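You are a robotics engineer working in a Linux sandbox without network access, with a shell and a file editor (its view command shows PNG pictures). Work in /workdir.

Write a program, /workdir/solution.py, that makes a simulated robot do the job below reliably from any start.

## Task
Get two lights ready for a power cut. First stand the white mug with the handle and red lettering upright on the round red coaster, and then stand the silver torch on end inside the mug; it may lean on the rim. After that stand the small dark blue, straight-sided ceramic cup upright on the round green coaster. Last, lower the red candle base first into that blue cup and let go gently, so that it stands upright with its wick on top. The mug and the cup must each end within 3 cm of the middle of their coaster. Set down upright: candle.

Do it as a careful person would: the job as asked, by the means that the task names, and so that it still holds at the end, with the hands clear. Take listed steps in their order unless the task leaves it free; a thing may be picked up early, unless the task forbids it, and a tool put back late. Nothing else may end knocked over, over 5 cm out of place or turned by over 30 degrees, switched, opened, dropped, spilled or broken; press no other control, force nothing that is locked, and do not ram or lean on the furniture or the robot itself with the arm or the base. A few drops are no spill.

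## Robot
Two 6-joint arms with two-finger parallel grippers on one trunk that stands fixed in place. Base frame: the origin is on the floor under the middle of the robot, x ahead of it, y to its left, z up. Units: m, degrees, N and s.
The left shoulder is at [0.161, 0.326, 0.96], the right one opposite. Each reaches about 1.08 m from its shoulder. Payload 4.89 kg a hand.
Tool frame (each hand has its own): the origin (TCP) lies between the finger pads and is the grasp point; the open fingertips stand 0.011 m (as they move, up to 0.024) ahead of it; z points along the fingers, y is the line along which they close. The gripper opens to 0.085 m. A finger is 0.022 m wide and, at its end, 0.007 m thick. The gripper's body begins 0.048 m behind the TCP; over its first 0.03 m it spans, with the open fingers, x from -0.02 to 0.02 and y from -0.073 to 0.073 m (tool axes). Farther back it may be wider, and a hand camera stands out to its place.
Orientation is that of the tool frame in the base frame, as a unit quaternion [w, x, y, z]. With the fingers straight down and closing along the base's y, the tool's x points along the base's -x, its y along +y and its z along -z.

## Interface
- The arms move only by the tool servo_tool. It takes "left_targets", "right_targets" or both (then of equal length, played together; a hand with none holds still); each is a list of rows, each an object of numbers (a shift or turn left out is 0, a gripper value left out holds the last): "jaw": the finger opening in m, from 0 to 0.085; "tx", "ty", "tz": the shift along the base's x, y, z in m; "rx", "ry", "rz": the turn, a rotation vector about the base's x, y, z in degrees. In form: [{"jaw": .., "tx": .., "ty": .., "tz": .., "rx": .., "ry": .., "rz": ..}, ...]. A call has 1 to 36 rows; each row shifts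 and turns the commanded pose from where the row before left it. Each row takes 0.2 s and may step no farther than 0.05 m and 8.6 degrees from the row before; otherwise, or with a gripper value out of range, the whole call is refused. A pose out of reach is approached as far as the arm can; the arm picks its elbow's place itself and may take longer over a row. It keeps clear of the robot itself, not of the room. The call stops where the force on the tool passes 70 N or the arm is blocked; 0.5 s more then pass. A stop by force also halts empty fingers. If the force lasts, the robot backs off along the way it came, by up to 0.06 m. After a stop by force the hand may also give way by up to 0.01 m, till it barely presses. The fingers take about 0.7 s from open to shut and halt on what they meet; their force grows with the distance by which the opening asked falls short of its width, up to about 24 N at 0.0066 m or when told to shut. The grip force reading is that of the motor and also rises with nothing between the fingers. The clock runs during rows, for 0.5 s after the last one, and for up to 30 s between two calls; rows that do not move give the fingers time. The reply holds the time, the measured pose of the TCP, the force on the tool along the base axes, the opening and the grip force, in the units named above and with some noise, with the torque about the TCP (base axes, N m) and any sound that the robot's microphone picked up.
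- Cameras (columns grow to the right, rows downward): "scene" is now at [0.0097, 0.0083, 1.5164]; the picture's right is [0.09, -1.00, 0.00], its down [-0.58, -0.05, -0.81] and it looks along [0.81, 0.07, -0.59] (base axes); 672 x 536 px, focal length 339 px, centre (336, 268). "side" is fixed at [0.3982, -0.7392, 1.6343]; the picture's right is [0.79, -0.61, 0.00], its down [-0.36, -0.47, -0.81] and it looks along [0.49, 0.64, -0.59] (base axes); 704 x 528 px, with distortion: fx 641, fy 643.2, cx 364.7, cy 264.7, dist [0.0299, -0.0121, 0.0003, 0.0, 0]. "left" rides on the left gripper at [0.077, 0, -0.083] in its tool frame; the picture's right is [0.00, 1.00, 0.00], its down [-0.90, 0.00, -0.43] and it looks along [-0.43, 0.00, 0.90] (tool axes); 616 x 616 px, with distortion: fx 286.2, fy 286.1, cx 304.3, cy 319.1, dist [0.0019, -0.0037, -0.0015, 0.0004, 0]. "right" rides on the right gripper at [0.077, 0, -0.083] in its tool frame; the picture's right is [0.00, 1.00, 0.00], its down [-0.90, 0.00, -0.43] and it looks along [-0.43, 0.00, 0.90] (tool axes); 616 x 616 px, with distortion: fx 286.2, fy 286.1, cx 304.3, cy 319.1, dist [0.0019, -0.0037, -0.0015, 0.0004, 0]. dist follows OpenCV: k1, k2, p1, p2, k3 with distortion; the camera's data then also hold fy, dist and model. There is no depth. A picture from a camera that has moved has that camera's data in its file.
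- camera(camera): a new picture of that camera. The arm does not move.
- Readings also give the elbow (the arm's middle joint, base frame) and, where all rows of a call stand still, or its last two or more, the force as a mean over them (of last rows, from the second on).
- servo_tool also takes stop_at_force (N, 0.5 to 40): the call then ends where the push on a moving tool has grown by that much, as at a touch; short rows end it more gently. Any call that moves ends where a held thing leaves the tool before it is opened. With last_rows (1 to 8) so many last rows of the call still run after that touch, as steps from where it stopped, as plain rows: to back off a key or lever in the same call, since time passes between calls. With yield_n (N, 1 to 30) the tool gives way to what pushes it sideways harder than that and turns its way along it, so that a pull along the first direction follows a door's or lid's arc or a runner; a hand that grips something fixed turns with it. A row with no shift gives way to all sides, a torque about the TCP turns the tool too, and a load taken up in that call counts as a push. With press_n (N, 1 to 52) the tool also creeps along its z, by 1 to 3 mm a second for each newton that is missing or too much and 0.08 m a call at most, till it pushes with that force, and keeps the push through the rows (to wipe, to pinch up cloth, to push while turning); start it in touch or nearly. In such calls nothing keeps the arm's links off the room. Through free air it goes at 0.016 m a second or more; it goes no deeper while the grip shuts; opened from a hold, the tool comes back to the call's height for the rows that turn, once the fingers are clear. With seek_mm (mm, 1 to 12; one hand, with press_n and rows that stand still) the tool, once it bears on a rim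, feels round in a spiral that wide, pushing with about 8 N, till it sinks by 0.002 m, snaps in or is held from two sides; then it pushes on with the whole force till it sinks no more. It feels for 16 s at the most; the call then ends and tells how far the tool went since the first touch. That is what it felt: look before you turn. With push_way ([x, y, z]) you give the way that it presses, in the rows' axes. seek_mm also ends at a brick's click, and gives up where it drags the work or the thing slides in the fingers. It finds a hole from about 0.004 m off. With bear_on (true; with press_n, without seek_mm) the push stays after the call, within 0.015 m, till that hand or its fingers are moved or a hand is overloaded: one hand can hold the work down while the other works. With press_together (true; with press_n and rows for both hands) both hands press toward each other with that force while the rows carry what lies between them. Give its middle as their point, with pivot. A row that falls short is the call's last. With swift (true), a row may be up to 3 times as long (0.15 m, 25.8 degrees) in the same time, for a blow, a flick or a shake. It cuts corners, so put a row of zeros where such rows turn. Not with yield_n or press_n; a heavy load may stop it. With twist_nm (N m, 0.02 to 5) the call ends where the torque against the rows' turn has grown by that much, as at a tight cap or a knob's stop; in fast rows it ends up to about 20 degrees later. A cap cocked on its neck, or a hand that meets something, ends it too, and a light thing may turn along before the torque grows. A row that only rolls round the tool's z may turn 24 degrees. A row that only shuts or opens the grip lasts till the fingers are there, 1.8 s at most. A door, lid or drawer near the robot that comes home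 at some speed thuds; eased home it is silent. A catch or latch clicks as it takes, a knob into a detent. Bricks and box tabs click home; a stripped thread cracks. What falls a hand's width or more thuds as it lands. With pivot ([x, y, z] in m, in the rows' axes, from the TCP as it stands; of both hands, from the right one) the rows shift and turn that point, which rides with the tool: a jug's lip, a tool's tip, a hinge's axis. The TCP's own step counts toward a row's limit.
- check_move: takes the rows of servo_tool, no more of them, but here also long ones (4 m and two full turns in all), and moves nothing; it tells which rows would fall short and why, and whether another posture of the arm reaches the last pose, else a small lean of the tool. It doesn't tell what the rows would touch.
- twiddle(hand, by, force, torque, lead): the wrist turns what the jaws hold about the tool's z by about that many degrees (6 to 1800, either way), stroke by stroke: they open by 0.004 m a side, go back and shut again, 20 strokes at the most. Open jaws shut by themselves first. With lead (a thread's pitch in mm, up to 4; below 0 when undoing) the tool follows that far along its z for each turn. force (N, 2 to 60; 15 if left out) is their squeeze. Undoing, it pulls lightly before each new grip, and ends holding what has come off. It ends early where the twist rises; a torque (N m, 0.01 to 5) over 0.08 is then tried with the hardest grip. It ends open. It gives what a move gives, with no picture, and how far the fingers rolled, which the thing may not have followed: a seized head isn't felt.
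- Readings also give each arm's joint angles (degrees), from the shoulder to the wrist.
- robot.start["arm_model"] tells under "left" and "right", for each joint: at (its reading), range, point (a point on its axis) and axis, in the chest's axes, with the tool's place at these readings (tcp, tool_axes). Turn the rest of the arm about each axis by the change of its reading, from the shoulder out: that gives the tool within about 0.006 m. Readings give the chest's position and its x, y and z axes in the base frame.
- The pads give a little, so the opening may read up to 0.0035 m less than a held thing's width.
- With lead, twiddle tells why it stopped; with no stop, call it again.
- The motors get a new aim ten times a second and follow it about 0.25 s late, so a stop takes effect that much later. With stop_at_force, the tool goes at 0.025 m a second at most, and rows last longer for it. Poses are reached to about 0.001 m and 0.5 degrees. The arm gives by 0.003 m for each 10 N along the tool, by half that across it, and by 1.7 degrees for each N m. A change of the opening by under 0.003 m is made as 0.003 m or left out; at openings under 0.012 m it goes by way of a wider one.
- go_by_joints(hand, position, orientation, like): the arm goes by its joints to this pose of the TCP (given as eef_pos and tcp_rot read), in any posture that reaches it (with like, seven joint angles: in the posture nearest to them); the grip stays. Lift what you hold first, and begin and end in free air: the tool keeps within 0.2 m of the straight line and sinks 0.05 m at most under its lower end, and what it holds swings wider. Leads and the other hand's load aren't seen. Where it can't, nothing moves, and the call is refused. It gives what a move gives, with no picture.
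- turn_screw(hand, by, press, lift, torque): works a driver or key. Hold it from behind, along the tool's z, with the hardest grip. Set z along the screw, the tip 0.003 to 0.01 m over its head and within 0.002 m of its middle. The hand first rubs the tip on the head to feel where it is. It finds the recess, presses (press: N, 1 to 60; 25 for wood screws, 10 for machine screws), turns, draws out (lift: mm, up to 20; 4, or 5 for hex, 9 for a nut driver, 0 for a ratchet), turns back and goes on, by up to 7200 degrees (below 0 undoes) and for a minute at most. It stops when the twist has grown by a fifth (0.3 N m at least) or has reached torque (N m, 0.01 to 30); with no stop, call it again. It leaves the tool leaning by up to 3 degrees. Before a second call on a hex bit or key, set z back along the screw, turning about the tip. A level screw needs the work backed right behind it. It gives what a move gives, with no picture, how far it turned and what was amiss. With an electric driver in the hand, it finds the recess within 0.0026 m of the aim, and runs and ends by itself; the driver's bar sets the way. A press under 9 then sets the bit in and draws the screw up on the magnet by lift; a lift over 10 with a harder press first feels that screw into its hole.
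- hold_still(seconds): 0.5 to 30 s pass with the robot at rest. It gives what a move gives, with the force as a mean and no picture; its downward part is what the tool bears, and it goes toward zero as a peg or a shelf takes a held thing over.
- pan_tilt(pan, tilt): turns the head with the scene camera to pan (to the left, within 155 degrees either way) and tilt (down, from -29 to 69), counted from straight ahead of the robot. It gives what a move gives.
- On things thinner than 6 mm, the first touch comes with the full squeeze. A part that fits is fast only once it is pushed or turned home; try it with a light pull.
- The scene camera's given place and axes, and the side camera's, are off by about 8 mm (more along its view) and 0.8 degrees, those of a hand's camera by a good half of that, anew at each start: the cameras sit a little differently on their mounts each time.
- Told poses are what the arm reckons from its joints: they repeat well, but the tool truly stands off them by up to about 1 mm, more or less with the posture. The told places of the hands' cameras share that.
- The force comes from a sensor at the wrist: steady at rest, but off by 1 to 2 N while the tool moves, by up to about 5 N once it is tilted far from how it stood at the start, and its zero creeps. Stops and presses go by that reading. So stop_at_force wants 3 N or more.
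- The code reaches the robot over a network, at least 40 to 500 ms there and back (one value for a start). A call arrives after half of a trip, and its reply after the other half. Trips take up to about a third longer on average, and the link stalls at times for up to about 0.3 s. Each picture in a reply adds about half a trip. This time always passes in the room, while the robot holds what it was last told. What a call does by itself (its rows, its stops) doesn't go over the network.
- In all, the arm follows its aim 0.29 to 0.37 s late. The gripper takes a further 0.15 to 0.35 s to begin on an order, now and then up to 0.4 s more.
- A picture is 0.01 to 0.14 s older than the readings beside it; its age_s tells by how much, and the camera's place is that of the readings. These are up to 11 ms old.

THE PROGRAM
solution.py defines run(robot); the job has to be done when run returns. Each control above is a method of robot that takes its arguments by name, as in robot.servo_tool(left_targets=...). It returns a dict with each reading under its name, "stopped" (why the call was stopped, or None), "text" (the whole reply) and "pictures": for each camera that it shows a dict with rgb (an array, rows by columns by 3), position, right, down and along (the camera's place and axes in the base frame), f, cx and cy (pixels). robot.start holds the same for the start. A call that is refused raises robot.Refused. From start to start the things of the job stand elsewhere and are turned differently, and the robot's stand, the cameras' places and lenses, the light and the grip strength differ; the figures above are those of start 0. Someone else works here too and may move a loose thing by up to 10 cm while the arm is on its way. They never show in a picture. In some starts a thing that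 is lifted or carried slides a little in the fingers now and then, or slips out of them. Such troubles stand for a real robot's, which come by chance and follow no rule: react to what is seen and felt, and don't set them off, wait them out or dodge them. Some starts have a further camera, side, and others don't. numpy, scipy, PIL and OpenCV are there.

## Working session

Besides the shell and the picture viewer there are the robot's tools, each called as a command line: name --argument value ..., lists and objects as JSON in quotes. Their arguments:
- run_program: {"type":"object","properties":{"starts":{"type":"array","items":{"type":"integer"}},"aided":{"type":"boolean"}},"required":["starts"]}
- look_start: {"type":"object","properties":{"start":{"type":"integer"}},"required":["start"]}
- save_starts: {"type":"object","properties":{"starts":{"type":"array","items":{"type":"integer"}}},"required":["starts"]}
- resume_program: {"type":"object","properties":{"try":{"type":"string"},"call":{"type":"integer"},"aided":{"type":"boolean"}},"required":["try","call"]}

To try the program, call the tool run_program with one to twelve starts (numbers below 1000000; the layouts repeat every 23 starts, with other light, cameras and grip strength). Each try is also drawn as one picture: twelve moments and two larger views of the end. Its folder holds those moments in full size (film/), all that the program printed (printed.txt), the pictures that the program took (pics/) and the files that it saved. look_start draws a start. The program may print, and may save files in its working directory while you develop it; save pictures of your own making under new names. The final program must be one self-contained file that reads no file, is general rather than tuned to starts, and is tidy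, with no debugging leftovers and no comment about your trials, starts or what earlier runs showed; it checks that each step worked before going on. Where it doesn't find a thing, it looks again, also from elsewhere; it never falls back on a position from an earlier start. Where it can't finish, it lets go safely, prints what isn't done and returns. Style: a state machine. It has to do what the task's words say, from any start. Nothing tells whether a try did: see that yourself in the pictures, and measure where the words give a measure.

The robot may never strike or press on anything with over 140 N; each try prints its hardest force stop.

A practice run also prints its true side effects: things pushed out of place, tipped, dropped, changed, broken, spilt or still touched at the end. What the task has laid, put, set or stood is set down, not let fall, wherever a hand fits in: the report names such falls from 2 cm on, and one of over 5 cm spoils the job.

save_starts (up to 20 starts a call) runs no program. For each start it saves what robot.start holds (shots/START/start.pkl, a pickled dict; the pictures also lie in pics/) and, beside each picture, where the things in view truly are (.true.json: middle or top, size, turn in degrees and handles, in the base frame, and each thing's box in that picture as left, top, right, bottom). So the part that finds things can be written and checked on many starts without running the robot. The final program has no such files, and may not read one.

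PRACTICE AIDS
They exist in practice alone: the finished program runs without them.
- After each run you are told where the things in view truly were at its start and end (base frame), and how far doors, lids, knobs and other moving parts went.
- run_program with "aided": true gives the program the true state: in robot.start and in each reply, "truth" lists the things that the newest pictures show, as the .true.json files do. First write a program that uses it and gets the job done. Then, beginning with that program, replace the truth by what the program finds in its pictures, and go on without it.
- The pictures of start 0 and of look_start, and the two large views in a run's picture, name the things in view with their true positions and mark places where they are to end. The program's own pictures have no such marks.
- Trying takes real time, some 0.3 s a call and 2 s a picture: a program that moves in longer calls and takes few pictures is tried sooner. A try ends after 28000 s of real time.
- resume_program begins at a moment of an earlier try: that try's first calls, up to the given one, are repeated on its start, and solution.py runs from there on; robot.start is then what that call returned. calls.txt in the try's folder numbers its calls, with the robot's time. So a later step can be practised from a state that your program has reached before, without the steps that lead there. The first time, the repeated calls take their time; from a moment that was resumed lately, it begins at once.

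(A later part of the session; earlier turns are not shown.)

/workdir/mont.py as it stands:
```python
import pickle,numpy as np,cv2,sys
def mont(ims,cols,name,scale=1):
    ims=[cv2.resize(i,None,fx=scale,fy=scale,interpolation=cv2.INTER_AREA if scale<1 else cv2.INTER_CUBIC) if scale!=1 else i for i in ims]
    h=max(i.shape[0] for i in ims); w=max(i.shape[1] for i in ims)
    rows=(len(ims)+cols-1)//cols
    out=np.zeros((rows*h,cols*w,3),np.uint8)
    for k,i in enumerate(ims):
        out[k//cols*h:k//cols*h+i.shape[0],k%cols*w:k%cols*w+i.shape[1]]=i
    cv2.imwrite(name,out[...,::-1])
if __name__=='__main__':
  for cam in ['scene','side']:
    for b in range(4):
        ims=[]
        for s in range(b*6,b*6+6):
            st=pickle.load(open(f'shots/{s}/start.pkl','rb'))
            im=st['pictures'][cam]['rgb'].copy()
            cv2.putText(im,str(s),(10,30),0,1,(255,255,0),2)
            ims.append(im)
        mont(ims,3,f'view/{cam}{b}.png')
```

run_program --starts '[40,41,42,43,44,45,46,47,48,49,50,51]' --aided true

```text
start 40: the program ran to its end; ended at 538 s after 210 calls; force stops 0; side effects: none; picture: runs/011_start40/film.png
truly, at the start (base frame, m): lettered mug middle [0.413, 0.859, 0.998], turned -73.0 degrees; coaster middle [0.738, 0.596, 0.913], turned 161.0 degrees; torch middle [0.59, 0.477, 0.932], turned -161.0 degrees; ramekin middle [0.927, 0.515, 0.933], turned -50.0 degrees; coaster middle [0.837, 0.383, 0.913], turned 87.0 degrees; pillar candle middle [0.65, 0.363, 0.955], turned 29.0 degrees; ramekin top [0.927, 0.515, 0.914], turned -50.0 degrees; coffee machine power key middle [0.401, 0.952, 1.207], slid to -0.0 (shut 0.0, open 0.003); coffee machine espresso key middle [0.401, 0.952, 1.178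], slid to -0.0 (shut 0.0, open 0.003); coffee strength dial middle [0.433, 0.903, 1.17], turned to 90.0 degrees (shut 0.0, open 180.0); coffee machine rinse key middle [0.48, 0.872, 1.207], slid to -0.0 (shut 0.0, open 0.003); steam knob middle [0.494, 0.843, 1.15], turned to 0.0 degrees (shut 0.0, open 90.0); fridge door middle [-0.13, 1.041, 1.373], turned to 0.0 degrees (shut 0.0, open 110.0); coffee machine middle [0.507, 0.942, 1.077], turned -45.0 degrees
truly, at the end (base frame, m): lettered mug middle [0.73, 0.579, 0.965], turned -112.0 degrees; coaster middle [0.737, 0.596, 0.913], turned 161.0 degrees; torch middle [0.747, 0.603, 1.004], turned 19.0 degrees; white mug top [0.737, 0.596, 0.922], turned -112.0 degrees; ramekin middle [0.836, 0.385, 0.938], turned -58.0 degrees; coaster middle [0.837, 0.383, 0.913], turned 87.0 degrees; pillar candle middle [0.838, 0.38, 0.965], turned 19.0 degrees; ramekin top [0.836, 0.385, 0.92], turned -58.0 degrees; cocoa sachet middle [0.515, 0.592, 0.912], turned -45.0 degrees; cocoa sachet middle [0.564, 0.662, 0.917], turned -70.0 degrees
truly, parts that move: coffee machine power key slides from 0 (shut) to 3 (open) mm: -0 at the start, -0 to -0 on the way, -0 at the end; coffee machine espresso key slides from 0 (shut) to 3 (open) mm: -0 at the start, -0 to -0 on the way, -0 at the end; coffee strength dial turns from 0 (shut) to 180 (open) degrees: 90 at the start, 90 to 90 on the way, 90 at the end; coffee machine rinse key slides from 0 (shut) to 3 (open) mm: -0 at the start, -0 to -0 on the way, -0 at the end; steam knob turns from 0 (shut) to 90 (open) degrees: 0 at the start, 0 to 0 on the way, 0 at the end; fridge door turns from 0 (shut) to 110 (open) degrees: 0 at the start, 0 to 0 on the way, 0 at the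 end; bean hopper lid turns from 0 (shut) to 88 (open) degrees: -0 at the start, -0 to -0 on the way, -0 at the end; coffee machine long coffee key slides from 0 (shut) to 3 (open) mm: -0 at the start, -0 to -0 on the way, -0 at the end

start 41: the program ran to its end; ended at 219 s after 74 calls; force stops 0; side effects: none; picture: runs/011_start41/film.png
truly, at the start (base frame, m): lettered mug middle [0.899, 0.216, 0.998], turned -118.0 degrees; coaster middle [0.908, -0.227, 0.913], turned 179.0 degrees; torch middle [0.756, -0.208, 0.932], turned 4.0 degrees; white mug top [0.908, 0.232, 0.955], turned -118.0 degrees; ramekin middle [1.087, -0.345, 0.933], turned 67.0 degrees; coaster middle [0.888, -0.401, 0.913], turned -131.0 degrees; pillar candle middle [0.741, -0.349, 0.955], turned -79.0 degrees; ramekin top [1.087, -0.345, 0.914], turned 67.0 degrees; fridge door middle [0.644, 0.728, 1.373], turned to 0.0 degrees (shut 0.0, open 110.0)
truly, at the end (base frame, m): lettered mug middle [0.894, -0.241, 0.965], turned -135.0 degrees; coaster middle [0.908, -0.227, 0.913], turned 179.0 degrees; torch middle [0.756, -0.208, 0.932], turned 4.0 degrees; white mug top [0.907, -0.227, 0.922], turned -135.0 degrees; ramekin middle [1.087, -0.345, 0.933], turned 67.0 degrees; coaster middle [0.888, -0.401, 0.913], turned -131.0 degrees; pillar candle middle [0.741, -0.349, 0.955], turned -79.0 degrees; ramekin top [1.087, -0.345, 0.914], turned 67.0 degrees; fridge door middle [0.644, 0.728, 1.373], turned to 0.0 degrees (shut 0.0, open 110.0); cocoa sachet middle [0.783, -0.046, 0.912], turned -90.0 degrees
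truly, parts that move: fridge door turns from 0 (shut) to 110 (open) degrees: 0 at the start, 0 to 0 on the way, 0 at the end; steam knob turns from 0 (shut) to 90 (open) degrees: 0 at the start, 0 to 0 on the way, 0 at the end; coffee strength dial turns from 0 (shut) to 180 (open) degrees: 90 at the start, 90 to 90 on the way, 90 at the end; coffee machine rinse key slides from 0 (shut) to 3 (open) mm: -0 at the start, -0 to -0 on the way, -0 at the end; coffee machine power key slides from 0 (shut) to 3 (open) mm: -0 at the start, -0 to -0 on the way, -0 at the end; coffee machine espresso key slides from 0 (shut) to 3 (open) mm: -0 at the start, -0 to -0 on the way, -0 at the end; coffee machine long coffee key slides from 0 (shut) to 3 (open) mm: -0 at the start, -0 to -0 on the way, -0 at the end; sink window turns from 0 (shut) to 12 (open) degrees: 11.5 at the start, 11.5 to 11.5 on the way, 11.5 at the end
Cannot go on: the red coaster is not to be found.
Not done: standing the white mug on the red coaster.
Not done: standing the torch in the white mug.
Not done: standing the blue cup on the green coaster.
Not done: standing the candle in the blue cup.

start 42: the program ran to its end; ended at 303 s after 115 calls; force stops 0; side effects: none; picture: runs/011_start42/film.png
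truly, at the start (base frame, m): lettered mug middle [0.799, 0.315, 0.998], turned -118.0 degrees; coaster middle [0.883, -0.08, 0.913], turned 42.0 degrees; torch middle [0.654, -0.093, 0.932], turned 143.0 degrees; white mug top [0.808, 0.332, 0.955], turned -118.0 degrees; ramekin middle [1.046, -0.309, 0.933], turned 171.0 degrees; coaster middle [0.813, -0.236, 0.913], turned -131.0 degrees; pillar candle middle [0.607, -0.266, 0.955], turned 10.0 degrees; ramekin top [1.046, -0.309, 0.914], turned 171.0 degrees; steam knob middle [0.845, 0.247, 1.15], turned to 0.0 degrees (shut 0.0, open 90.0); cocoa sachet middle [0.683, 0.054, 0.912], turned -90.0 degrees; coffee machine rinse key middle [0.857, 0.277, 1.207], slid to -0.0 (shut 0.0, open 0.003); coffee strength dial middle [0.845, 0.332, 1.17], turned to 90.0 degrees (shut 0.0, open 180.0)
truly, at the end (base frame, m): lettered mug middle [0.868, -0.088, 0.965], turned -159.0 degrees; coaster middle [0.883, -0.08, 0.913], turned 42.0 degrees; torch middle [0.883, -0.084, 1.005], turned -2.0 degrees; white mug top [0.886, -0.082, 0.922], turned -159.0 degrees; ramekin middle [0.814, -0.236, 0.938], turned 171.0 degrees; coaster middle [0.813, -0.236, 0.913], turned -131.0 degrees; pillar candle middle [0.816, -0.236, 0.965], turned 9.0 degrees; ramekin top [0.814, -0.236, 0.92], turned 171.0 degrees; fridge door middle [0.545, 0.828, 1.373], turned to 0.0 degrees (shut 0.0, open 110.0); sink window middle [1.081, -0.391, 1.498], turned to 11.5 degrees (shut 0.0, open 12.0)
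truly, parts that move: steam knob turns from 0 (shut) to 90 (open) degrees: 0 at the start, 0 to 0 on the way, 0 at the end; coffee machine rinse key slides from 0 (shut) to 3 (open) mm: -0 at the start, -0 to -0 on the way, -0 at the end; coffee strength dial turns from 0 (shut) to 180 (open) degrees: 90 at the start, 90 to 90 on the way, 90 at the end; fridge door turns from 0 (shut) to 110 (open) degrees: 0 at the start, 0 to 0 on the way, 0 at the end; coffee machine power key slides from 0 (shut) to 3 (open) mm: -0 at the start, -0 to -0 on the way, -0 at the end; coffee machine espresso key slides from 0 (shut) to 3 (open) mm: -0 at the start, -0 to -0 on the way, -0 at the end; coffee machine long coffee key slides from 0 (shut) to 3 (open) mm: -0 at the start, -0 to -0 on the way, -0 at the end; sink window handle turns from 0 (shut) to 180 (open) degrees: 0 at the start, 0 to 0 on the way, 0 at the end

start 43: the program ran to its end; ended at 254 s after 105 calls; force stops 0; side effects: none; picture: runs/011_start43/film.png
truly, at the start (base frame, m): lettered mug middle [0.799, 0.215, 0.998], turned -118.0 degrees; coaster middle [0.959, -0.198, 0.913], turned 16.0 degrees; torch middle [0.592, -0.081, 0.932], turned -83.0 degrees; white mug top [0.808, 0.232, 0.955], turned -118.0 degrees; ramekin middle [0.993, -0.362, 0.933], turned -28.0 degrees; coaster middle [0.813, -0.299, 0.913], turned -57.0 degrees; pillar candle middle [0.671, -0.416, 0.955], turned 41.0 degrees; ramekin top [0.993, -0.362, 0.914], turned -28.0 degrees; fridge door middle [0.545, 0.728, 1.373], turned to 0.0 degrees (shut 0.0, open 110.0); cocoa sachet middle [0.683, -0.046, 0.912], turned -90.0 degrees
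truly, at the end (base frame, m): lettered mug middle [0.946, -0.211, 0.965], turned -138.0 degrees; coaster middle [0.959, -0.198, 0.913], turned 16.0 degrees; torch middle [0.953, -0.199, 1.005], turned 1.0 degrees; white mug top [0.96, -0.199, 0.922], turned -138.0 degrees; ramekin middle [0.812, -0.301, 0.938], turned -17.0 degrees; coaster middle [0.813, -0.299, 0.913], turned -57.0 degrees; pillar candle middle [0.815, -0.302, 0.965], turned 51.0 degrees; ramekin top [0.812, -0.301, 0.92], turned -17.0 degrees; fridge door middle [0.545, 0.728, 1.373], turned to 0.0 degrees (shut 0.0, open 110.0); sink window middle [1.081, -0.491, 1.498], turned to 11.5 degrees (shut 0.0, open 12.0); tall beaker middle [1.115, -0.291, 1.039], turned -90.0 degrees; sink window handle middle [1.044, 0.041, 1.382], turned to 0.0 degrees (shut 0.0, open 180.0)
truly, parts that move: fridge door turns from 0 (shut) to 110 (open) degrees: 0 at the start, 0 to 0 on the way, 0 at the end; steam knob turns from 0 (shut) to 90 (open) degrees: 0 at the start, 0 to 0 on the way, 0 at the end; coffee strength dial turns from 0 (shut) to 180 (open) degrees: 90 at the start, 90 to 90 on the way, 90 at the end; coffee machine rinse key slides from 0 (shut) to 3 (open) mm: -0 at the start, -0 to -0 on the way, -0 at the end; coffee machine power key slides from 0 (shut) to 3 (open) mm: -0 at the start, -0 to -0 on the way, -0 at the end; coffee machine espresso key slides from 0 (shut) to 3 (open) mm: -0 at the start, -0 to -0 on the way, -0 at the end; coffee machine long coffee key slides from 0 (shut) to 3 (open) mm: -0 at the start, -0 to -0 on the way, -0 at the end; sink window turns from 0 (shut) to 12 (open) degrees: 11.5 at the start, 11.5 to 11.5 on the way, 11.5 at the end

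start 44: the program ran to its end; ended at 297 s after 121 calls; force stops 0; side effects: none; picture: runs/011_start44/film.png
truly, at the start (base frame, m): lettered mug middle [0.849, 0.266, 0.998], turned -118.0 degrees; coaster middle [0.95, -0.078, 0.913], turned -97.0 degrees; torch middle [0.795, -0.227, 0.932], turned 57.0 degrees; white mug top [0.858, 0.282, 0.955], turned -118.0 degrees; ramekin middle [1.093, -0.377, 0.933], turned -104.0 degrees; coaster middle [0.964, -0.372, 0.913], turned -171.0 degrees; pillar candle middle [0.653, -0.371, 0.955], turned -63.0 degrees; ramekin top [1.093, -0.377, 0.914], turned -104.0 degrees; fridge door middle [0.594, 0.778, 1.373], turned to 0.0 degrees (shut 0.0, open 110.0)
truly, at the end (base frame, m): lettered mug middle [0.933, -0.085, 0.965], turned -156.0 degrees; coaster middle [0.95, -0.078, 0.913], turned -97.0 degrees; torch middle [0.949, -0.075, 1.005], turned 22.0 degrees; white mug top [0.95, -0.077, 0.922], turned -156.0 degrees; ramekin middle [0.964, -0.372, 0.938], turned -113.0 degrees; coaster middle [0.964, -0.372, 0.913], turned -171.0 degrees; pillar candle middle [0.966, -0.37, 0.965], turned -58.0 degrees; ramekin top [0.964, -0.372, 0.92], turned -113.0 degrees; fridge door middle [0.594, 0.778, 1.373], turned to 0.0 degrees (shut 0.0, open 110.0); tall beaker middle [1.165, -0.241, 1.039], turned -90.0 degrees; tall beaker middle [1.165, -0.241, 0.985], turned -90.0 degrees; coffee spoon middle [1.152, -0.111, 0.978], turned 64.0 degrees; sink window middle [1.131, -0.44, 1.498], turned to 11.5 degrees (shut 0.0, open 12.0); sink window handle middle [1.094, 0.091, 1.382], turned to 0.0 degrees (shut 0.0, open 180.0); cocoa sachet middle [0.817, 0.019, 0.917], turned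 -115.0 degrees; coffee spoon middle [1.198, -0.137, 0.978], turned -116.0 degrees
truly, parts that move: fridge door turns from 0 (shut) to 110 (open) degrees: 0 at the start, 0 to 0 on the way, 0 at the end; steam knob turns from 0 (shut) to 90 (open) degrees: 0 at the start, 0 to 0 on the way, 0 at the end; coffee machine rinse key slides from 0 (shut) to 3 (open) mm: -0 at the start, -0 to -0 on the way, -0 at the end; coffee strength dial turns from 0 (shut) to 180 (open) degrees: 90 at the start, 90 to 90 on the way, 90 at the end; coffee machine power key slides from 0 (shut) to 3 (open) mm: -0 at the start, -0 to -0 on the way, -0 at the end; coffee machine espresso key slides from 0 (shut) to 3 (open) mm: -0 at the start, -0 to -0 on the way, -0 at the end; coffee machine long coffee key slides from 0 (shut) to 3 (open) mm: -0 at the start, -0 to -0 on the way, -0 at the end; sink window handle turns from 0 (shut) to 180 (open) degrees: 0 at the start, 0 to 0 on the way, 0 at the end

start 45: the program ran to its end; ended at 297 s after 101 calls; force stops 0; side effects: none; picture: runs/011_start45/film.png
truly, at the start (base frame, m): lettered mug middle [0.799, 0.215, 0.998], turned -118.0 degrees; coaster middle [0.944, -0.192, 0.913], turned 61.0 degrees; torch middle [0.652, -0.259, 0.932], turned 43.0 degrees; white mug top [0.808, 0.232, 0.955], turned -118.0 degrees; ramekin middle [0.797, -0.212, 0.933], turned 63.0 degrees; coaster middle [0.835, -0.392, 0.913], turned -160.0 degrees; pillar candle middle [0.641, -0.455, 0.955], turned -12.0 degrees; ramekin top [0.797, -0.212, 0.914], turned 63.0 degrees; fridge door middle [0.545, 0.728, 1.373], turned to 0.0 degrees (shut 0.0, open 110.0)
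truly, at the end (base frame, m): lettered mug middle [0.93, -0.204, 0.965], turned -141.0 degrees; coaster middle [0.944, -0.192, 0.913], turned 61.0 degrees; torch middle [0.937, -0.192, 1.005], turned 1.0 degrees; white mug top [0.944, -0.192, 0.922], turned -141.0 degrees; ramekin middle [0.833, -0.394, 0.938], turned 58.0 degrees; coaster middle [0.835, -0.392, 0.913], turned -160.0 degrees; pillar candle middle [0.836, -0.394, 0.965], turned -2.0 degrees; ramekin top [0.833, -0.393, 0.92], turned 58.0 degrees; fridge door middle [0.545, 0.728, 1.373], turned to 0.0 degrees (shut 0.0, open 110.0); sink window middle [1.081, -0.491, 1.498], turned to 11.5 degrees (shut 0.0, open 12.0); tall beaker middle [1.115, -0.291, 1.039], turned -90.0 degrees
truly, parts that move: fridge door turns from 0 (shut) to 110 (open) degrees: 0 at the start, 0 to 0 on the way, 0 at the end; steam knob turns from 0 (shut) to 90 (open) degrees: 0 at the start, 0 to 0 on the way, 0 at the end; coffee machine rinse key slides from 0 (shut) to 3 (open) mm: -0 at the start, -0 to -0 on the way, -0 at the end; coffee strength dial turns from 0 (shut) to 180 (open) degrees: 90 at the start, 90 to 90 on the way, 90 at the end; coffee machine power key slides from 0 (shut) to 3 (open) mm: -0 at the start, -0 to -0 on the way, -0 at the end; coffee machine espresso key slides from 0 (shut) to 3 (open) mm: -0 at the start, -0 to -0 on the way, -0 at the end; coffee machine long coffee key slides from 0 (shut) to 3 (open) mm: -0 at the start, -0 to -0 on the way, -0 at the end; tap spout turns from -15 (shut) to 80 (open) degrees: 0 at the start, 0 to 0 on the way, 0 at the end

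start 46: the program ran to its end; ended at 293 s after 103 calls; force stops 0; side effects: none; picture: runs/011_start46/film.png
truly, at the start (base frame, m): lettered mug middle [0.849, 0.266, 0.998], turned -118.0 degrees; coaster middle [0.974, -0.135, 0.913], turned 65.0 degrees; torch middle [0.724, -0.168, 0.932], turned 58.0 degrees; white mug top [0.858, 0.282, 0.955], turned -118.0 degrees; ramekin middle [0.968, -0.308, 0.933], turned 116.0 degrees; coaster middle [0.786, -0.339, 0.913], turned -80.0 degrees; pillar candle middle [0.665, -0.293, 0.955], turned -9.0 degrees; ramekin top [0.968, -0.308, 0.914], turned 116.0 degrees; fridge door middle [0.594, 0.778, 1.373], turned to 0.0 degrees (shut 0.0, open 110.0)
truly, at the end (base frame, m): lettered mug middle [0.957, -0.14, 0.965], turned -163.0 degrees; coaster middle [0.974, -0.135, 0.913], turned 64.0 degrees; torch middle [0.977, -0.13, 1.005], turned -25.0 degrees; white mug top [0.975, -0.135, 0.922], turned -163.0 degrees; ramekin middle [0.787, -0.342, 0.938], turned 104.0 degrees; coaster middle [0.786, -0.339, 0.913], turned -80.0 degrees; pillar candle middle [0.792, -0.343, 0.965], turned -9.0 degrees; ramekin top [0.787, -0.342, 0.92], turned 104.0 degrees; fridge door middle [0.594, 0.778, 1.373], turned to 0.0 degrees (shut 0.0, open 110.0); sink window middle [1.131, -0.44, 1.498], turned to 11.5 degrees (shut 0.0, open 12.0)
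truly, parts that move: fridge door turns from 0 (shut) to 110 (open) degrees: 0 at the start, 0 to 0 on the way, 0 at the end; steam knob turns from 0 (shut) to 90 (open) degrees: 0 at the start, 0 to 0 on the way, 0 at the end; coffee machine rinse key slides from 0 (shut) to 3 (open) mm: -0 at the start, -0 to -0 on the way, -0 at the end; coffee strength dial turns from 0 (shut) to 180 (open) degrees: 90 at the start, 90 to 90 on the way, 90 at the end; coffee machine power key slides from 0 (shut) to 3 (open) mm: -0 at the start, -0 to -0 on the way, -0 at the end; coffee machine espresso key slides from 0 (shut) to 3 (open) mm: -0 at the start, -0 to -0 on the way, -0 at the end; coffee machine long coffee key slides from 0 (shut) to 3 (open) mm: -0 at the start, -0 to -0 on the way, -0 at the end; sink window turns from 0 (shut) to 12 (open) degrees: 11.5 at the start, 11.5 to 11.5 on the way, 11.5 at the end

start 47: the program ran to its end; ended at 277 s after 112 calls; force stops 0; side effects: none; picture: runs/011_start47/film.png
truly, at the start (base frame, m): lettered mug middle [0.899, 0.216, 0.998], turned -118.0 degrees; coaster middle [1.009, -0.189, 0.913], turned -35.0 degrees; torch middle [0.75, -0.191, 0.932], turned -46.0 degrees; white mug top [0.908, 0.232, 0.955], turned -118.0 degrees; ramekin middle [1.096, -0.336, 0.933], turned -75.0 degrees; coaster middle [0.899, -0.326, 0.913], turned -93.0 degrees; pillar candle middle [0.791, -0.382, 0.955], turned -47.0 degrees; ramekin top [1.096, -0.336, 0.914], turned -75.0 degrees; fridge door middle [0.644, 0.728, 1.373], turned to 0.0 degrees (shut 0.0, open 110.0)
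truly, at the end (base frame, m): lettered mug middle [0.993, -0.193, 0.965], turned -165.0 degrees; coaster middle [1.009, -0.189, 0.913], turned -35.0 degrees; torch middle [1.01, -0.185, 1.005], turned -8.0 degrees; white mug top [1.011, -0.188, 0.922], turned -165.0 degrees; ramekin middle [0.895, -0.323, 0.938], turned -109.0 degrees; coaster middle [0.899, -0.326, 0.913], turned -93.0 degrees; pillar candle middle [0.895, -0.323, 0.965], turned -35.0 degrees; ramekin top [0.895, -0.323, 0.92], turned -109.0 degrees; fridge door middle [0.644, 0.728, 1.373], turned to 0.0 degrees (shut 0.0, open 110.0); steam knob middle [0.945, 0.147, 1.15], turned to 0.0 degrees (shut 0.0, open 90.0); cocoa sachet middle [0.783, -0.046, 0.912], turned -90.0 degrees; cocoa sachet middle [0.867, -0.031, 0.917], turned -115.0 degrees; coffee machine rinse key middle [0.956, 0.177, 1.207], slid to -0.0 (shut 0.0, open 0.003); cocoa sachet middle [0.899, 0.002, 0.912], turned -82.0 degrees; sink window handle middle [1.144, 0.041, 1.382], turned to 0.0 degrees (shut 0.0, open 180.0); coffee strength dial middle [0.945, 0.232, 1.17], turned to 90.0 degrees (shut 0.0, open 180.0)
truly, parts that move: fridge door turns from 0 (shut) to 110 (open) degrees: 0 at the start, 0 to 0 on the way, 0 at the end; steam knob turns from 0 (shut) to 90 (open) degrees: 0 at the start, 0 to 0 on the way, 0 at the end; coffee machine rinse key slides from 0 (shut) to 3 (open) mm: -0 at the start, -0 to -0 on the way, -0 at the end; coffee strength dial turns from 0 (shut) to 180 (open) degrees: 90 at the start, 90 to 90 on the way, 90 at the end; coffee machine power key slides from 0 (shut) to 3 (open) mm: -0 at the start, -0 to -0 on the way, -0 at the end; coffee machine espresso key slides from 0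 (shut) to 3 (open) mm: -0 at the start, -0 to -0 on the way, -0 at the end; coffee machine long coffee key slides from 0 (shut) to 3 (open) mm: -0 at the start, -0 to -0 on the way, -0 at the end; sink window handle turns from 0 (shut) to 180 (open) degrees: 0 at the start, 0 to 0 on the way, 0 at the end

start 48: the program ran to its end; ended at 461 s after 155 calls; force stops 0; side effects: none; picture: runs/011_start48/film.png
truly, at the start (base frame, m): lettered mug middle [0.799, 0.416, 0.998], turned -118.0 degrees; coaster middle [0.868, 0.032, 0.913], turned -48.0 degrees; torch middle [0.667, -0.064, 0.932], turned -8.0 degrees; white mug top [0.808, 0.432, 0.955], turned -118.0 degrees; ramekin middle [0.903, -0.184, 0.933], turned 90.0 degrees; coaster middle [0.76, -0.228, 0.913], turned -96.0 degrees; pillar candle middle [0.624, -0.138, 0.955], turned 179.0 degrees; ramekin top [0.903, -0.184, 0.914], turned 90.0 degrees; cocoa sachet middle [0.683, 0.154, 0.912], turned -90.0 degrees; steam knob middle [0.845, 0.347, 1.15], turned to 0.0 degrees (shut 0.0, open 90.0); cocoa sachet middle [0.767, 0.169, 0.917], turned -115.0 degrees; coffee machine rinse key middle [0.856, 0.377, 1.207], slid to -0.0 (shut 0.0, open 0.003); coffee strength dial middle [0.845, 0.432, 1.17], turned to 90.0 degrees (shut 0.0, open 180.0); cocoa sachet middle [0.799, 0.202, 0.912], turned -82.0 degrees
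truly, at the end (base frame, m): lettered mug middle [0.855, 0.024, 0.965], turned -157.0 degrees; coaster middle [0.868, 0.032, 0.913], turned -48.0 degrees; torch middle [0.864, 0.037, 1.005], turned -28.0 degrees; white mug top [0.872, 0.032, 0.922], turned -157.0 degrees; ramekin middle [0.76, -0.225, 0.938], turned 86.0 degrees; coaster middle [0.76, -0.228, 0.913], turned -96.0 degrees; pillar candle middle [0.76, -0.228, 0.965], turned 180.0 degrees; ramekin top [0.76, -0.225, 0.92], turned 86.0 degrees; fridge door middle [0.544, 0.928, 1.373], turned to 0.0 degrees (shut 0.0, open 110.0); cocoa sachet middle [0.683, 0.154, 0.912], turned -90.0 degrees; cocoa sachet middle [0.767, 0.169, 0.917], turned -115.0 degrees; steam knob middle [0.845, 0.347, 1.15], turned to 0.0 degrees (shut 0.0, open 90.0); cocoa sachet middle [0.799, 0.202, 0.912], turned -82.0 degrees; coffee machine rinse key middle [0.856, 0.377, 1.207], slid to -0.0 (shut 0.0, open 0.003); sink window handle middle [1.044, 0.241, 1.382], turned to 0.0 degrees (shut 0.0, open 180.0)
truly, parts that move: steam knob turns from 0 (shut) to 90 (open) degrees: 0 at the start, 0 to 0 on the way, 0 at the end; coffee machine rinse key slides from 0 (shut) to 3 (open) mm: -0 at the start, -0 to -0 on the way, -0 at the end; coffee strength dial turns from 0 (shut) to 180 (open) degrees: 90 at the start, 90 to 90 on the way, 90 at the end; fridge door turns from 0 (shut) to 110 (open) degrees: 0 at the start, 0 to 0 on the way, 0 at the end; bean hopper lid turns from 0 (shut) to 88 (open) degrees: -0 at the start, -0 to -0 on the way, -0 at the end; coffee machine power key slides from 0 (shut) to 3 (open) mm: -0 at the start, -0 to -0 on the way, -0 at the end; coffee machine espresso key slides from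 0 (shut) to 3 (open) mm: -0 at the start, -0 to -0 on the way, -0 at the end; coffee machine long coffee key slides from 0 (shut) to 3 (open) mm: -0 at the start, -0 to -0 on the way, -0 at the end
Cannot go on: the white mug is not to be found.
Not done: standing the white mug on the red coaster.
Not done: standing the torch in the white mug.
Not done: standing the blue cup on the green coaster.
Not done: standing the candle in the blue cup.

start 49: the program ran to its end; ended at 253 s after 103 calls; force stops 0; side effects: none; picture: runs/011_start49/film.png
truly, at the start (base frame, m): lettered mug middle [0.799, 0.216, 0.998], turned -118.0 degrees; coaster middle [0.947, -0.175, 0.913], turned -89.0 degrees; torch middle [0.69, -0.227, 0.932], turned -79.0 degrees; white mug top [0.808, 0.232, 0.955], turned -118.0 degrees; ramekin middle [1.003, -0.368, 0.933], turned -81.0 degrees; coaster middle [0.835, -0.365, 0.913], turned 86.0 degrees; pillar candle middle [0.6, -0.196, 0.955], turned 32.0 degrees; ramekin top [1.003, -0.368, 0.914], turned -81.0 degrees; cocoa sachet middle [0.683, -0.046, 0.912], turned -90.0 degrees
truly, at the end (base frame, m): lettered mug middle [0.934, -0.186, 0.965], turned -140.0 degrees; coaster middle [0.947, -0.175, 0.913], turned -89.0 degrees; torch middle [0.945, -0.175, 1.005], turned 1.0 degrees; white mug top [0.948, -0.174, 0.922], turned -140.0 degrees; ramekin middle [0.835, -0.365, 0.938], turned -80.0 degrees; coaster middle [0.835, -0.365, 0.913], turned 86.0 degrees; pillar candle middle [0.84, -0.364, 0.965], turned 12.0 degrees; ramekin top [0.835, -0.365, 0.92], turned -80.0 degrees; fridge door middle [0.544, 0.728, 1.373], turned to 0.0 degrees (shut 0.0, open 110.0); sink window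 middle [1.081, -0.49, 1.498], turned to 11.5 degrees (shut 0.0, open 12.0); tall beaker middle [1.115, -0.291, 1.039], turned -90.0 degrees; sink window handle middle [1.044, 0.041, 1.382], turned to 0.0 degrees (shut 0.0, open 180.0)
truly, parts that move: fridge door turns from 0 (shut) to 110 (open) degrees: 0 at the start, 0 to 0 on the way, 0 at the end; steam knob turns from 0 (shut) to 90 (open) degrees: 0 at the start, 0 to 0 on the way, 0 at the end; coffee machine rinse key slides from 0 (shut) to 3 (open) mm: -0 at the start, -0 to -0 on the way, -0 at the end; coffee strength dial turns from 0 (shut) to 180 (open) degrees: 90 at the start, 90 to 90 on the way, 90 at the end; coffee machine power key slides from 0 (shut) to 3 (open) mm: -0 at the start, -0 to -0 on the way, -0 at the end; coffee machine espresso key slides from 0 (shut) to 3 (open) mm: -0 at the start, -0 to -0 on the way, -0 at the end; coffee machine long coffee key slides from 0 (shut) to 3 (open) mm: -0 at the start, -0 to -0 on the way, -0 at the end; sink window turns from 0 (shut) to 12 (open) degrees: 11.5 at the start, 11.5 to 11.5 on the way, 11.5 at the end

start 50: the program ran to its end; ended at 266 s after 102 calls; force stops 0; side effects: none; picture: runs/011_start50/film.png
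truly, at the start (base frame, m): lettered mug middle [0.849, 0.565, 0.998], turned -118.0 degrees; coaster middle [0.962, 0.171, 0.913], turned 61.0 degrees; torch middle [0.722, 0.12, 0.932], turned -44.0 degrees; white mug top [0.858, 0.582, 0.955], turned -118.0 degrees; ramekin middle [1.016, -0.024, 0.933], turned 0.0 degrees; coaster middle [0.815, -0.063, 0.913], turned -121.0 degrees; pillar candle middle [0.7, -0.067, 0.955], turned -63.0 degrees; ramekin top [1.016, -0.024, 0.914], turned 0.0 degrees; cocoa sachet middle [0.733, 0.304, 0.912], turned -90.0 degrees; steam knob middle [0.895, 0.497, 1.15], turned to 0.0 degrees (shut 0.0, open 90.0); cocoa sachet middle [0.817, 0.319, 0.917], turned -115.0 degrees; coffee machine rinse key middle [0.907, 0.527, 1.207], slid to -0.0 (shut 0.0, open 0.003); cocoa sachet middle [0.849, 0.352, 0.912], turned -82.0 degrees; coffee strength dial middle [0.895, 0.582, 1.17], turned to 90.0 degrees (shut 0.0, open 180.0)
truly, at the end (base frame, m): lettered mug middle [0.949, 0.159, 0.965], turned -144.0 degrees; coaster middle [0.962, 0.171, 0.913], turned 61.0 degrees; torch middle [0.959, 0.169, 1.005], turned -19.0 degrees; white mug top [0.964, 0.17, 0.922], turned -144.0 degrees; ramekin middle [0.816, -0.063, 0.938], turned 32.0 degrees; coaster middle [0.815, -0.063, 0.913], turned -121.0 degrees; pillar candle middle [0.818, -0.063, 0.965], turned -62.0 degrees; ramekin top [0.816, -0.063, 0.92], turned 32.0 degrees; tall beaker middle [1.165, 0.059, 1.039], turned -90.0 degrees
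truly, parts that move: steam knob turns from 0 (shut) to 90 (open) degrees: 0 at the start, 0 to 0 on the way, 0 at the end; coffee machine rinse key slides from 0 (shut) to 3 (open) mm: -0 at the start, -0 to -0 on the way, -0 at the end; coffee strength dial turns from 0 (shut) to 180 (open) degrees: 90 at the start, 90 to 90 on the way, 90 at the end; coffee machine power key slides from 0 (shut) to 3 (open) mm: -0 at the start, -0 to -0 on the way, -0 at the end; coffee machine espresso key slides from 0 (shut) to 3 (open) mm: -0 at the start, -0 to -0 on the way, -0 at the end; bean hopper lid turns from 0 (shut) to 88 (open) degrees: -0 at the start, -0 to -0 on the way, -0 at the end; coffee machine long coffee key slides from 0 (shut) to 3 (open) mm: -0 at the start, -0 to -0 on the way, -0 at the end

start 51: the program ran to its end; ended at 414 s after 148 calls; force stops 0; side effects: none; picture: runs/011_start51/film.png
truly, at the start (base frame, m): lettered mug middle [0.899, 0.365, 0.998], turned -118.0 degrees; coaster middle [1.031, 0.074, 0.913], turned -78.0 degrees; torch middle [0.748, -0.128, 0.932], turned -128.0 degrees; white mug top [0.908, 0.382, 0.955], turned -118.0 degrees; ramekin middle [1.092, -0.247, 0.933], turned 19.0 degrees; coaster middle [0.986, -0.116, 0.913], turned -36.0 degrees; pillar candle middle [0.738, -0.277, 0.955], turned 153.0 degrees; ramekin top [1.092, -0.247, 0.914], turned 19.0 degrees; fridge door middle [0.645, 0.878, 1.373], turned to 0.0 degrees (shut 0.0, open 110.0)
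truly, at the end (base frame, m): lettered mug middle [1.017, 0.061, 0.965], turned -142.0 degrees; coaster middle [1.031, 0.074, 0.913], turned -78.0 degrees; torch middle [1.03, 0.075, 1.005], turned -30.0 degrees; white mug top [1.032, 0.073, 0.922], turned -142.0 degrees; ramekin middle [0.986, -0.116, 0.938], turned 1.0 degrees; coaster middle [0.986, -0.116, 0.913], turned -36.0 degrees; pillar candle middle [0.988, -0.117, 0.965], turned 163.0 degrees; ramekin top [0.986, -0.116, 0.92], turned 1.0 degrees; steam knob middle [0.945, 0.297, 1.15], turned to 0.0 degrees (shut 0.0, open 90.0); cocoa sachet middle [0.867, 0.119, 0.917], turned -115.0 degrees; cocoa sachet middle [0.899, 0.152, 0.912], turned -82.0 degrees; cocoa sachet middle [0.783, 0.104, 0.912], turned -90.0 degrees; sink window handle middle [1.144, 0.191, 1.382], turned to 0.0 degrees (shut 0.0, open 180.0); coffee strength dial middle [0.945, 0.382, 1.17], turned to 90.0 degrees (shut 0.0, open 180.0); tea glass middle [1.14, 0.098, 0.948], turned -90.0 degrees; tea glass middle [1.115, 0.175, 0.948], turned -90.0 degrees
truly, parts that move: fridge door turns from 0 (shut) to 110 (open) degrees: 0 at the start, 0 to 0 on the way, 0 at the end; steam knob turns from 0 (shut) to 90 (open) degrees: 0 at the start, 0 to 0 on the way, 0 at the end; coffee strength dial turns from 0 (shut) to 180 (open) degrees: 90 at the start, 90 to 90 on the way, 90 at the end; bean hopper lid turns from 0 (shut) to 88 (open) degrees: -0 at the start, -0 to -0 on the way, -0 at the end; sink window handle turns from 0 (shut) to 180 (open) degrees: 0 at the start, 0 to 0 on the way, 0 at the end; coffee machine rinse key slides from 0 (shut) to 3 (open) mm: -0 at the start, -0 to -0 on the way, -0 at the end; coffee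 machine power key slides from 0 (shut) to 3 (open) mm: -0 at the start, -0 to -0 on the way, -0 at the end; coffee machine espresso key slides from 0 (shut) to 3 (open) mm: -0 at the start, -0 to -0 on the way, -0 at the end
```

```bash
cd /workdir; python an.py runs/011_start*
```

```text
#### runs/011_start40 79 pics; cpu 108
  #10 left4 search: blue cup 6mm 0deg 0.69/1.00; torch 11mm 3deg 0.74/1.00
  #37 left12 close_in: blue cup 6mm 0deg 0.64/1.00
  #46 left15 carry: torch(held) 16mm 8deg 0.80/1.00; LOST blue cup (was off 4mm)
  #50 left16 carry: torch(held) 21mm 10deg 1.02/1.00; LOST candle (was off 2mm)
  #52 left17 carry: torch(held) 20mm 11deg 0.97/1.00
  #54 left18 lower: torch(held) 21mm 11deg 0.90/1.00
  #56 left19 carry: torch(held) 20mm 11deg 0.99/1.00
  #58 left20 carry: torch(held) 20mm 11deg 0.99/1.00
  #60 left21 lower: torch(held) 21mm 11deg 0.88/1.00
  #62 left22 carry: torch(held) 20mm 11deg 0.96/1.00
  #64 left23 carry: torch(held) 20mm 11deg 0.95/1.00
  #66 left24 lower: torch(held) 22mm 11deg 0.89/1.00
  #68 left25 carry: torch(held) 20mm 11deg 0.96/1.00
  #70 left26 carry: torch(held) 20mm 11deg 0.93/1.00
  #73 left27 carry: torch(held) 15mm 11deg 0.84/1.00
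  #75 left28 carry: torch(held) 13mm 11deg 0.80/1.00
  #78 left29 lower: torch(held) 13mm 11deg 0.85/1.00
  #85 left31 search: torch 10mm 1deg 0.75/1.00
  #87 left32 search: torch 10mm 1deg 0.86/1.00
  #96 left36 close_in: torch 10mm 2deg 0.72/1.00
  #99 left37 close_in: torch 9mm 2deg 0.80/1.00
  #102 left38 close_in: torch 10mm 1deg 0.73/1.00
  #105 left39 carry: torch(held) 9mm 1deg 0.74/0.96
  #111 left41 carry: torch(held) 6mm 16deg 0.70/0.94
  #114 left42 lower: torch(held) 12mm 21deg 0.96/0.50
  #118 left43 retreat: torch 12mm 36deg 0.74/0.63
  #149 left53 close_in: blue cup 11mm 0deg 0.78/0.40
  #183 left68 lower: blue cup 7mm 0deg 0.50/0.32
  #192 left71 close_in: blue cup 6mm 0deg 0.62/0.62
  #198 left73 carry: blue cup 6mm 0deg 0.53/0.47
  #210 left77 inspect: torch 10mm 19deg 0.63/0.79
  kitchen err [[-4.0, 1.0], [-2.0, 2.0]]
#### runs/011_start41 28 pics; cpu 51
  #10 right4 search: torch 7mm 2deg 0.68/1.00
  #39 right13 close_in: white mug 148mm 87deg yaw 46 0.74/1.00
  #42 right14 close_in: blue cup 9mm 0deg 0.64/1.00; white mug 208mm 87deg yaw 164 0.84/1.00
  #45 right15 close_in: LOST blue cup (was off 9mm); LOST green coaster (was off 2mm); LOST red coaster (was off 1mm); LOST torch (was off 7mm)
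  #47 right16 retreat: LOST white mug (was off 208mm)
  #52 right17 search: white mug 8mm 0deg yaw 45 0.92/0.64; torch 167mm 100deg 0.79/0.93
  #56 right19 search: white mug 8mm 0deg yaw 3 0.86/0.80; torch 156mm 106deg 0.66/0.58
  #63 left3 search: white mug 7mm 0deg yaw 3 0.60/0.83; torch 157mm 97deg 0.54/0.57
  #66 right20 search: white mug 6mm 0deg yaw 1 0.83/1.00; torch 157mm 100deg 0.69/0.91
  #68 right21 search: torch 8mm 3deg 0.73/1.00
  #70 right22 search: white mug 7mm 0deg yaw 1 0.83/1.00
  kitchen err [[-5.0, 5.0], [0.0, 6.0]]
#### runs/011_start42 38 pics; cpu 53
  #30 left6 carry: blue cup 8mm 0deg 0.76/0.47
  #32 left7 carry: blue cup 6mm 0deg 0.86/0.35
  #64 right11 lower: torch(held) 6mm 3deg 0.61/0.53
  #68 right12 retreat: torch 3mm 165deg 0.69/0.52
  #104 right24 carry: torch 8mm 167deg 0.76/0.39
  #106 right25 carry: white mug 6mm 0deg yaw 1 0.82/0.89; torch 17mm 160deg 0.60/0.39
  #113 right27 retreat: torch 15mm 158deg 0.50/0.51
  kitchen err [[-0.0, 4.0], [-1.0, 4.0]]
#### runs/011_start43 37 pics; cpu 45
  #10 right4 search: red coaster 7mm 0deg 0.86/1.00
  #60 right20 retreat: torch 3mm 165deg 0.74/0.56
  #103 right34 retreat: torch 28mm 173deg 0.59/0.59
  #105 right35 inspect: torch 16mm 8deg 0.63/0.75
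  kitchen err [[-1.0, -0.0], [1.0, 0.0]]
#### runs/011_start44 41 pics; cpu 50
  #47 right6 close_in: torch 4mm 32deg 1.04/0.72
  #49 right7 retreat: torch 5mm 32deg 1.00/0.90
  #51 right8 close_in: torch 4mm 32deg 1.02/1.00
  #54 right9 close_in: torch 4mm 32deg 0.97/0.94
  #57 right10 close_in: torch 5mm 32deg 0.99/0.81
  #60 right11 carry: torch(held) 5mm 32deg 0.91/0.78
  #70 right14 retreat: blue cup 12mm 0deg 0.78/0.63
  #105 right25 carry: candle(held) 8mm 9deg 0.92/1.00
  #108 right26 carry: candle(held) 7mm 8deg 0.91/1.00; blue cup 7mm 0deg 0.68/0.69
  #110 right27 carry: candle(held) 2mm 10deg 0.99/1.00
  #112 right28 carry: candle(held) 2mm 7deg 1.00/1.00; blue cup 6mm 0deg 0.66/0.69
  kitchen err [[3.0, 0.0], [2.0, 0.0]]
#### runs/011_start45 35 pics; cpu 43
  #56 right18 retreat: torch 4mm 162deg 0.80/0.56
  #99 right32 retreat: white mug 9mm 0deg yaw 1 0.95/0.76; torch 25mm 19deg 0.74/0.33
  #101 right33 inspect: torch 3mm 8deg 0.76/0.62
  kitchen err [[-2.0, 7.0], [-0.0, 7.0]]
#### runs/011_start46 36 pics; cpu 44
  #54 right18 lower: white mug 3mm 0deg yaw 15 0.88/0.68
  kitchen err [[0.0, 3.0], [1.0, 3.0]]
#### runs/011_start47 39 pics; cpu 52
  #49 right16 carry: torch(held) 7mm 6deg 0.82/1.00
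  #51 right17 carry: torch(held) 6mm 7deg 0.81/1.00
  #54 right18 lower: torch(held) 7mm 3deg 0.66/0.61
  #58 right19 retreat: torch 12mm 171deg 0.89/0.54
  #62 right20 close_in: torch 26mm 4deg 0.72/0.35
  #73 right24 carry: blue cup(held) 8mm 6deg 0.89/0.88
  #75 right25 carry: blue cup(held) 8mm 9deg 0.91/0.88
  #88 right29 close_in: white mug 7mm 0deg yaw 9 0.94/0.37
  #106 right35 inspect: white mug 18mm 0deg yaw 1 0.77/0.97; torch 19mm 3deg 0.68/0.62
  #109 right36 close_in: torch 11mm 24deg 0.76/0.59
  kitchen err [[-1.0, 9.0], [-1.0, 9.0]]
#### runs/011_start48 54 pics; cpu 78
  #50 right6 carry: torch(held) 4mm 7deg 0.88/1.00
  #57 right8 lower: torch(held) 6mm 7deg 0.66/0.51; blue cup 6mm 0deg 0.48/0.53
  #61 right9 retreat: torch 10mm 3deg 0.76/0.51; LOST blue cup (was off 6mm)
  #64 right10 search: torch 9mm 163deg 0.52/0.66
  #68 right12 search: torch 21mm 177deg 0.60/0.53
  #75 left12 search: torch 6mm 1deg 0.65/0.75
  #94 right18 lower: blue cup(held) 12mm 3deg 0.61/0.74
  #101 right20 search: white mug 8mm 0deg yaw 3 0.84/0.90; torch 33mm 175deg 0.50/0.67
  #103 right21 search: white mug 7mm 0deg yaw 3 0.73/0.77; torch 7mm 176deg 0.60/0.49
  #107 right23 close_in: white mug 4mm 0deg yaw 143 0.91/0.91
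  #113 right25 close_in: blue cup 6mm 0deg 0.50/0.46
  #119 right27 carry: white mug 5mm 0deg yaw 143 0.67/0.65
  #122 right28 lower: candle(held) 3mm 18deg 0.86/1.00
  #124 right29 carry: white mug 2mm 0deg yaw 143 0.70/0.59
  #127 right30 lower: candle(held) 2mm 13deg 0.90/1.00
  #131 right31 retreat: white mug 2mm 0deg yaw 115 0.67/0.59; LOST blue cup (was off 4mm)
  #133 right32 search: torch 7mm 1deg 0.73/0.54
  #135 right33 search: torch 8mm 1deg 0.70/0.54
  #137 right34 search: torch 7mm 15deg 0.68/0.62
  #139 right35 search: torch 7mm 170deg 0.49/0.55
  #141 right36 search: white mug 10mm 0deg yaw 139 0.81/0.81; torch 16mm 7deg 0.53/0.62
  #149 right37 search: white mug 5mm 0deg yaw 139 0.88/0.76; torch 35mm 168deg 0.50/0.56
  #151 right38 search: LOST white mug (was off 5mm); LOST torch (was off 35mm)
  #153 right39 search: LOST red coaster (was off 2mm)
  kitchen err [[-1.0, -2.0], [0.0, -2.0]]
#### runs/011_start49 35 pics; cpu 44
  #57 right18 retreat: torch 11mm 173deg 0.73/0.56
  kitchen err [[1.0, 5.0], [1.0, 5.0]]
#### runs/011_start50 35 pics; cpu 43
  #52 left17 lower: white mug 1mm 0deg yaw 12 0.78/0.56
  kitchen err [[1.0, -2.0], [1.0, -2.0]]
#### runs/011_start51 45 pics; cpu 58
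  #10 left2 survey: red coaster 7mm 0deg 0.93/0.93
  #90 left19 lower: blue cup 9mm 0deg 0.84/0.58
  #94 left20 retreat: blue cup 9mm 0deg 0.82/1.00; torch 16mm 176deg 0.78/0.54
  #120 right16 retreat: white mug 3mm 0deg yaw 18 0.85/0.84
  #142 right23 retreat: torch 22mm 16deg 0.75/0.33
  #148 left21 inspect: torch 10mm 4deg 0.75/0.76
  kitchen err [[1.0, 5.0], [1.0, 5.0]]
```

```bash
cd /workdir; grep -v '#.* t[0-9]' runs/011_start41/log.txt | cut -c1-200 | sed -n 1,60p; p=runs/011_start41/pics; ls $p | head -30
```

```text
SURVEY
   #6 look right2 blue cup FOUND [1.084, -0.342, 0.934] lean 0; candle FOUND [0.741, -0.348, 0.956] lean 0; green coaster FOUND [0.888, -0.399, 0.914] lean 0 | bluc 0.88/1.00 canc 0.94/0.48 grec 0.93/
   #8 look right3 white mug FOUND [0.906, 0.233, 0.999] lean 0 | whim 0.79/1.00
CHOOSE
SEARCH
   #10 look right4 red coaster FOUND [0.907, -0.225, 0.914] lean 0; torch FOUND [0.759, -0.215, 0.93] lean 86 | bluc 0.90/1.00 canc 0.93/1.00 grec 1.04/1.00 redc 0.93/1.00 tort 0.68/1.00
CHOOSE
APPROACH
   plan white mug right -> red coaster cost 1.38 tilt 55/55 head 44/20
CLOSE_IN
   #13 look right5  | whim 1.07/1.00
CLOSE_IN
   #16 look right6  | whim 1.09/1.00
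CLOSE_IN
   #19 look right7  | whim 1.12/1.00
GRASP
LIFT
CARRY
   #23 look right8 white mug(held) moved [-0.0, 3.0, -0.0] turned 0 | whim 1.03/1.00
CARRY
   #27 look right9 white mug(held) moved [4.0, 1.0, -13.0] turned 3 | whim 0.86/1.00
CARRY
   #29 look right10  | whim 0.94/1.00 bluc 0.92/0.51 redc 0.86/0.58
LOWER
   #32 look right11  | whim 0.80/0.89
LET_GO
RETREAT
   #36 look right12 blue cup moved [2.0, -2.0, 0.0] turned 0 | bluc 0.87/0.77 whim 0.83/0.90
CHOOSE
APPROACH
   plan torch right -> white mug cost 2.49 tilt 62/32 head 2/-30
CLOSE_IN
   #39 look right13 candle moved [5.0, -3.0, 0.0] turned 0; white mug moved [-35.0, -145.0, -16.0] turned 87 | canc 0.93/1.00 whim 0.74/1.00
CLOSE_IN
   #42 look right14 blue cup moved [10.0, -2.0, 0.0] turned 0; white mug moved [114.0, -48.0, 0.0] turned 5 | bluc 0.64/1.00 canc 0.90/0.78 whim 0.84/1.00
CLOSE_IN
   #45 look right15 blue cup LOST; green coaster LOST; red coaster LOST; torch LOST | 
RETREAT
   #47 look right16 white mug LOST | canc 0.94/1.00
CHOOSE
SEARCH
   #52 look right17 blue cup FOUND [1.085, -0.344, 0.934] lean 0; white mug FOUND [0.911, -0.222, 0.96] lean 0; torch FOUND [0.909, -0.235, 0.992] lean 23 | bluc 0.86/1.00 whim 0.92/0.64 tort 0.79/0.9
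CHOOSE
SEARCH
   #54 look right18  | 
CHOOSE
SEARCH
   #56 look right19 candle moved [-4.0, 2.0, 0.0] turned 0; green coaster FOUND [0.887, -0.4, 0.914] lean 0; torch moved [-12.0, -4.0, -4.0] turned 6 | bluc 0.89/1.00 canc 0.94/1.00 grec 0.97/1.00 whi
CHOOSE
SEARCH
   #61 look left2  | 
CHOOSE
SEARCH
   #63 look left3 white mug moved [0.0, -8.0, 0.0] turned 0; torch moved [-1.0, 6.0, 8.0] turned 33 | canc 0.91/1.00 grec 1.00/1.00 whim 0.60/0.83 tort 0.54/0.57
CHOOSE
SEARCH
   #66 look right20 green coaster moved [3.0, -0.0, 0.0] turned 0; white mug moved [-0.0, 5.0, 0.0] turned 0; torch moved [-0.0, -4.0, -0.0] turned 5 | bluc 0.88/1.00 grec 0.93/1.00 whim 0.83/1.00 tor
CHOOSE
SEARCH
   #68 look right21 torch moved [-138.0, 21.0, -67.0] turned 99 | bluc 0.90/1.00 canc 0.96/1.00 grec 1.02/1.00 tort 0.73/1.00
000_left.json
000_left.png
000_right.json
000_right.png
000_scene.json
000_scene.png
000_side.json
000_side.png
001_left.json
001_left.png
002_right.json
002_right.png
003_scene.json
003_scene.png
007_right.json
007_right.png
010_right.json
010_right.png
013_right.json
013_right.png
017_right.json
017_right.png
021_right.json
021_right.png
025_right.json
025_right.png
030_right.json
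030_right.png
036_right.json
036_right.png
```

```bash
cd /workdir; cat t_ov.py; cat m.py
```

```text
exec(open('ds.py').read())
def view_of(e):
    rig=rig_of(e['start']); rig.readings=e['readings']
    return View(pic(e),e['corr']).behind(list(robot_blocks(rig)))
def cover(T,but): return [b for sh,t in T.items() if sh is not but and sh not in COASTERS for b in staves(t)]
def wline(sh,P,v): return apply(P,outline(sh,apply(np.linalg.inv(P),origin(v.pose)[None]),10)[0])
def draw(v,T,im,col=(0,255,0),k=1,hid=(255,0,255)):
    for sh,t in T.items():
        w=v.behind(cover(T,sh)); L=wline(sh,t.pose,v); l,r,_,seen=w.flanks(L,0.002)
        for q,ok in zip(v.project(L[:,0])[0],seen):
            if np.abs(q).max()<2000 and (ok or hid): cv2.circle(im,np.int32((q+.5)*k).tolist(),2,col if ok else hid,-1)
        if sh is MUG:
            for q in v.project(apply(t.pose,HANDLE))[0]: cv2.circle(im,np.int32((q+.5)*k).tolist(),3,col,1)
if __name__=='__main__':
    L=run_data(sys.argv[1]); ims=[]
    for i in sys.argv[2:]:
        e=L[int(i)-1]; v=view_of(e); im=(255*(np.exp(v.tone)-0.04).clip(0,1)**0.7).astype(np.uint8); im[np.isfinite(v.depth),2]=np.minimum(im[np.isfinite(v.depth),2].astype(int)+70,255); draw(v,e['T'],im); ims.append(im[280:])
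    mont(ims,3,'view/a.png',0.8)
import sys,cv2
from mont import mont
# usage: m.py out cols scale files...
out,cols,scale=sys.argv[1],int(sys.argv[2]),float(sys.argv[3])
ims=[]
for f in sys.argv[4:]:
    im=cv2.imread(f)[...,::-1].copy()
    cv2.putText(im,f.split('/')[-1][:-4],(5,22),0,0.7,(255,255,0),2)
    ims.append(im)
mont(ims,cols,'/workdir/view/'+out+'.png',scale)
```

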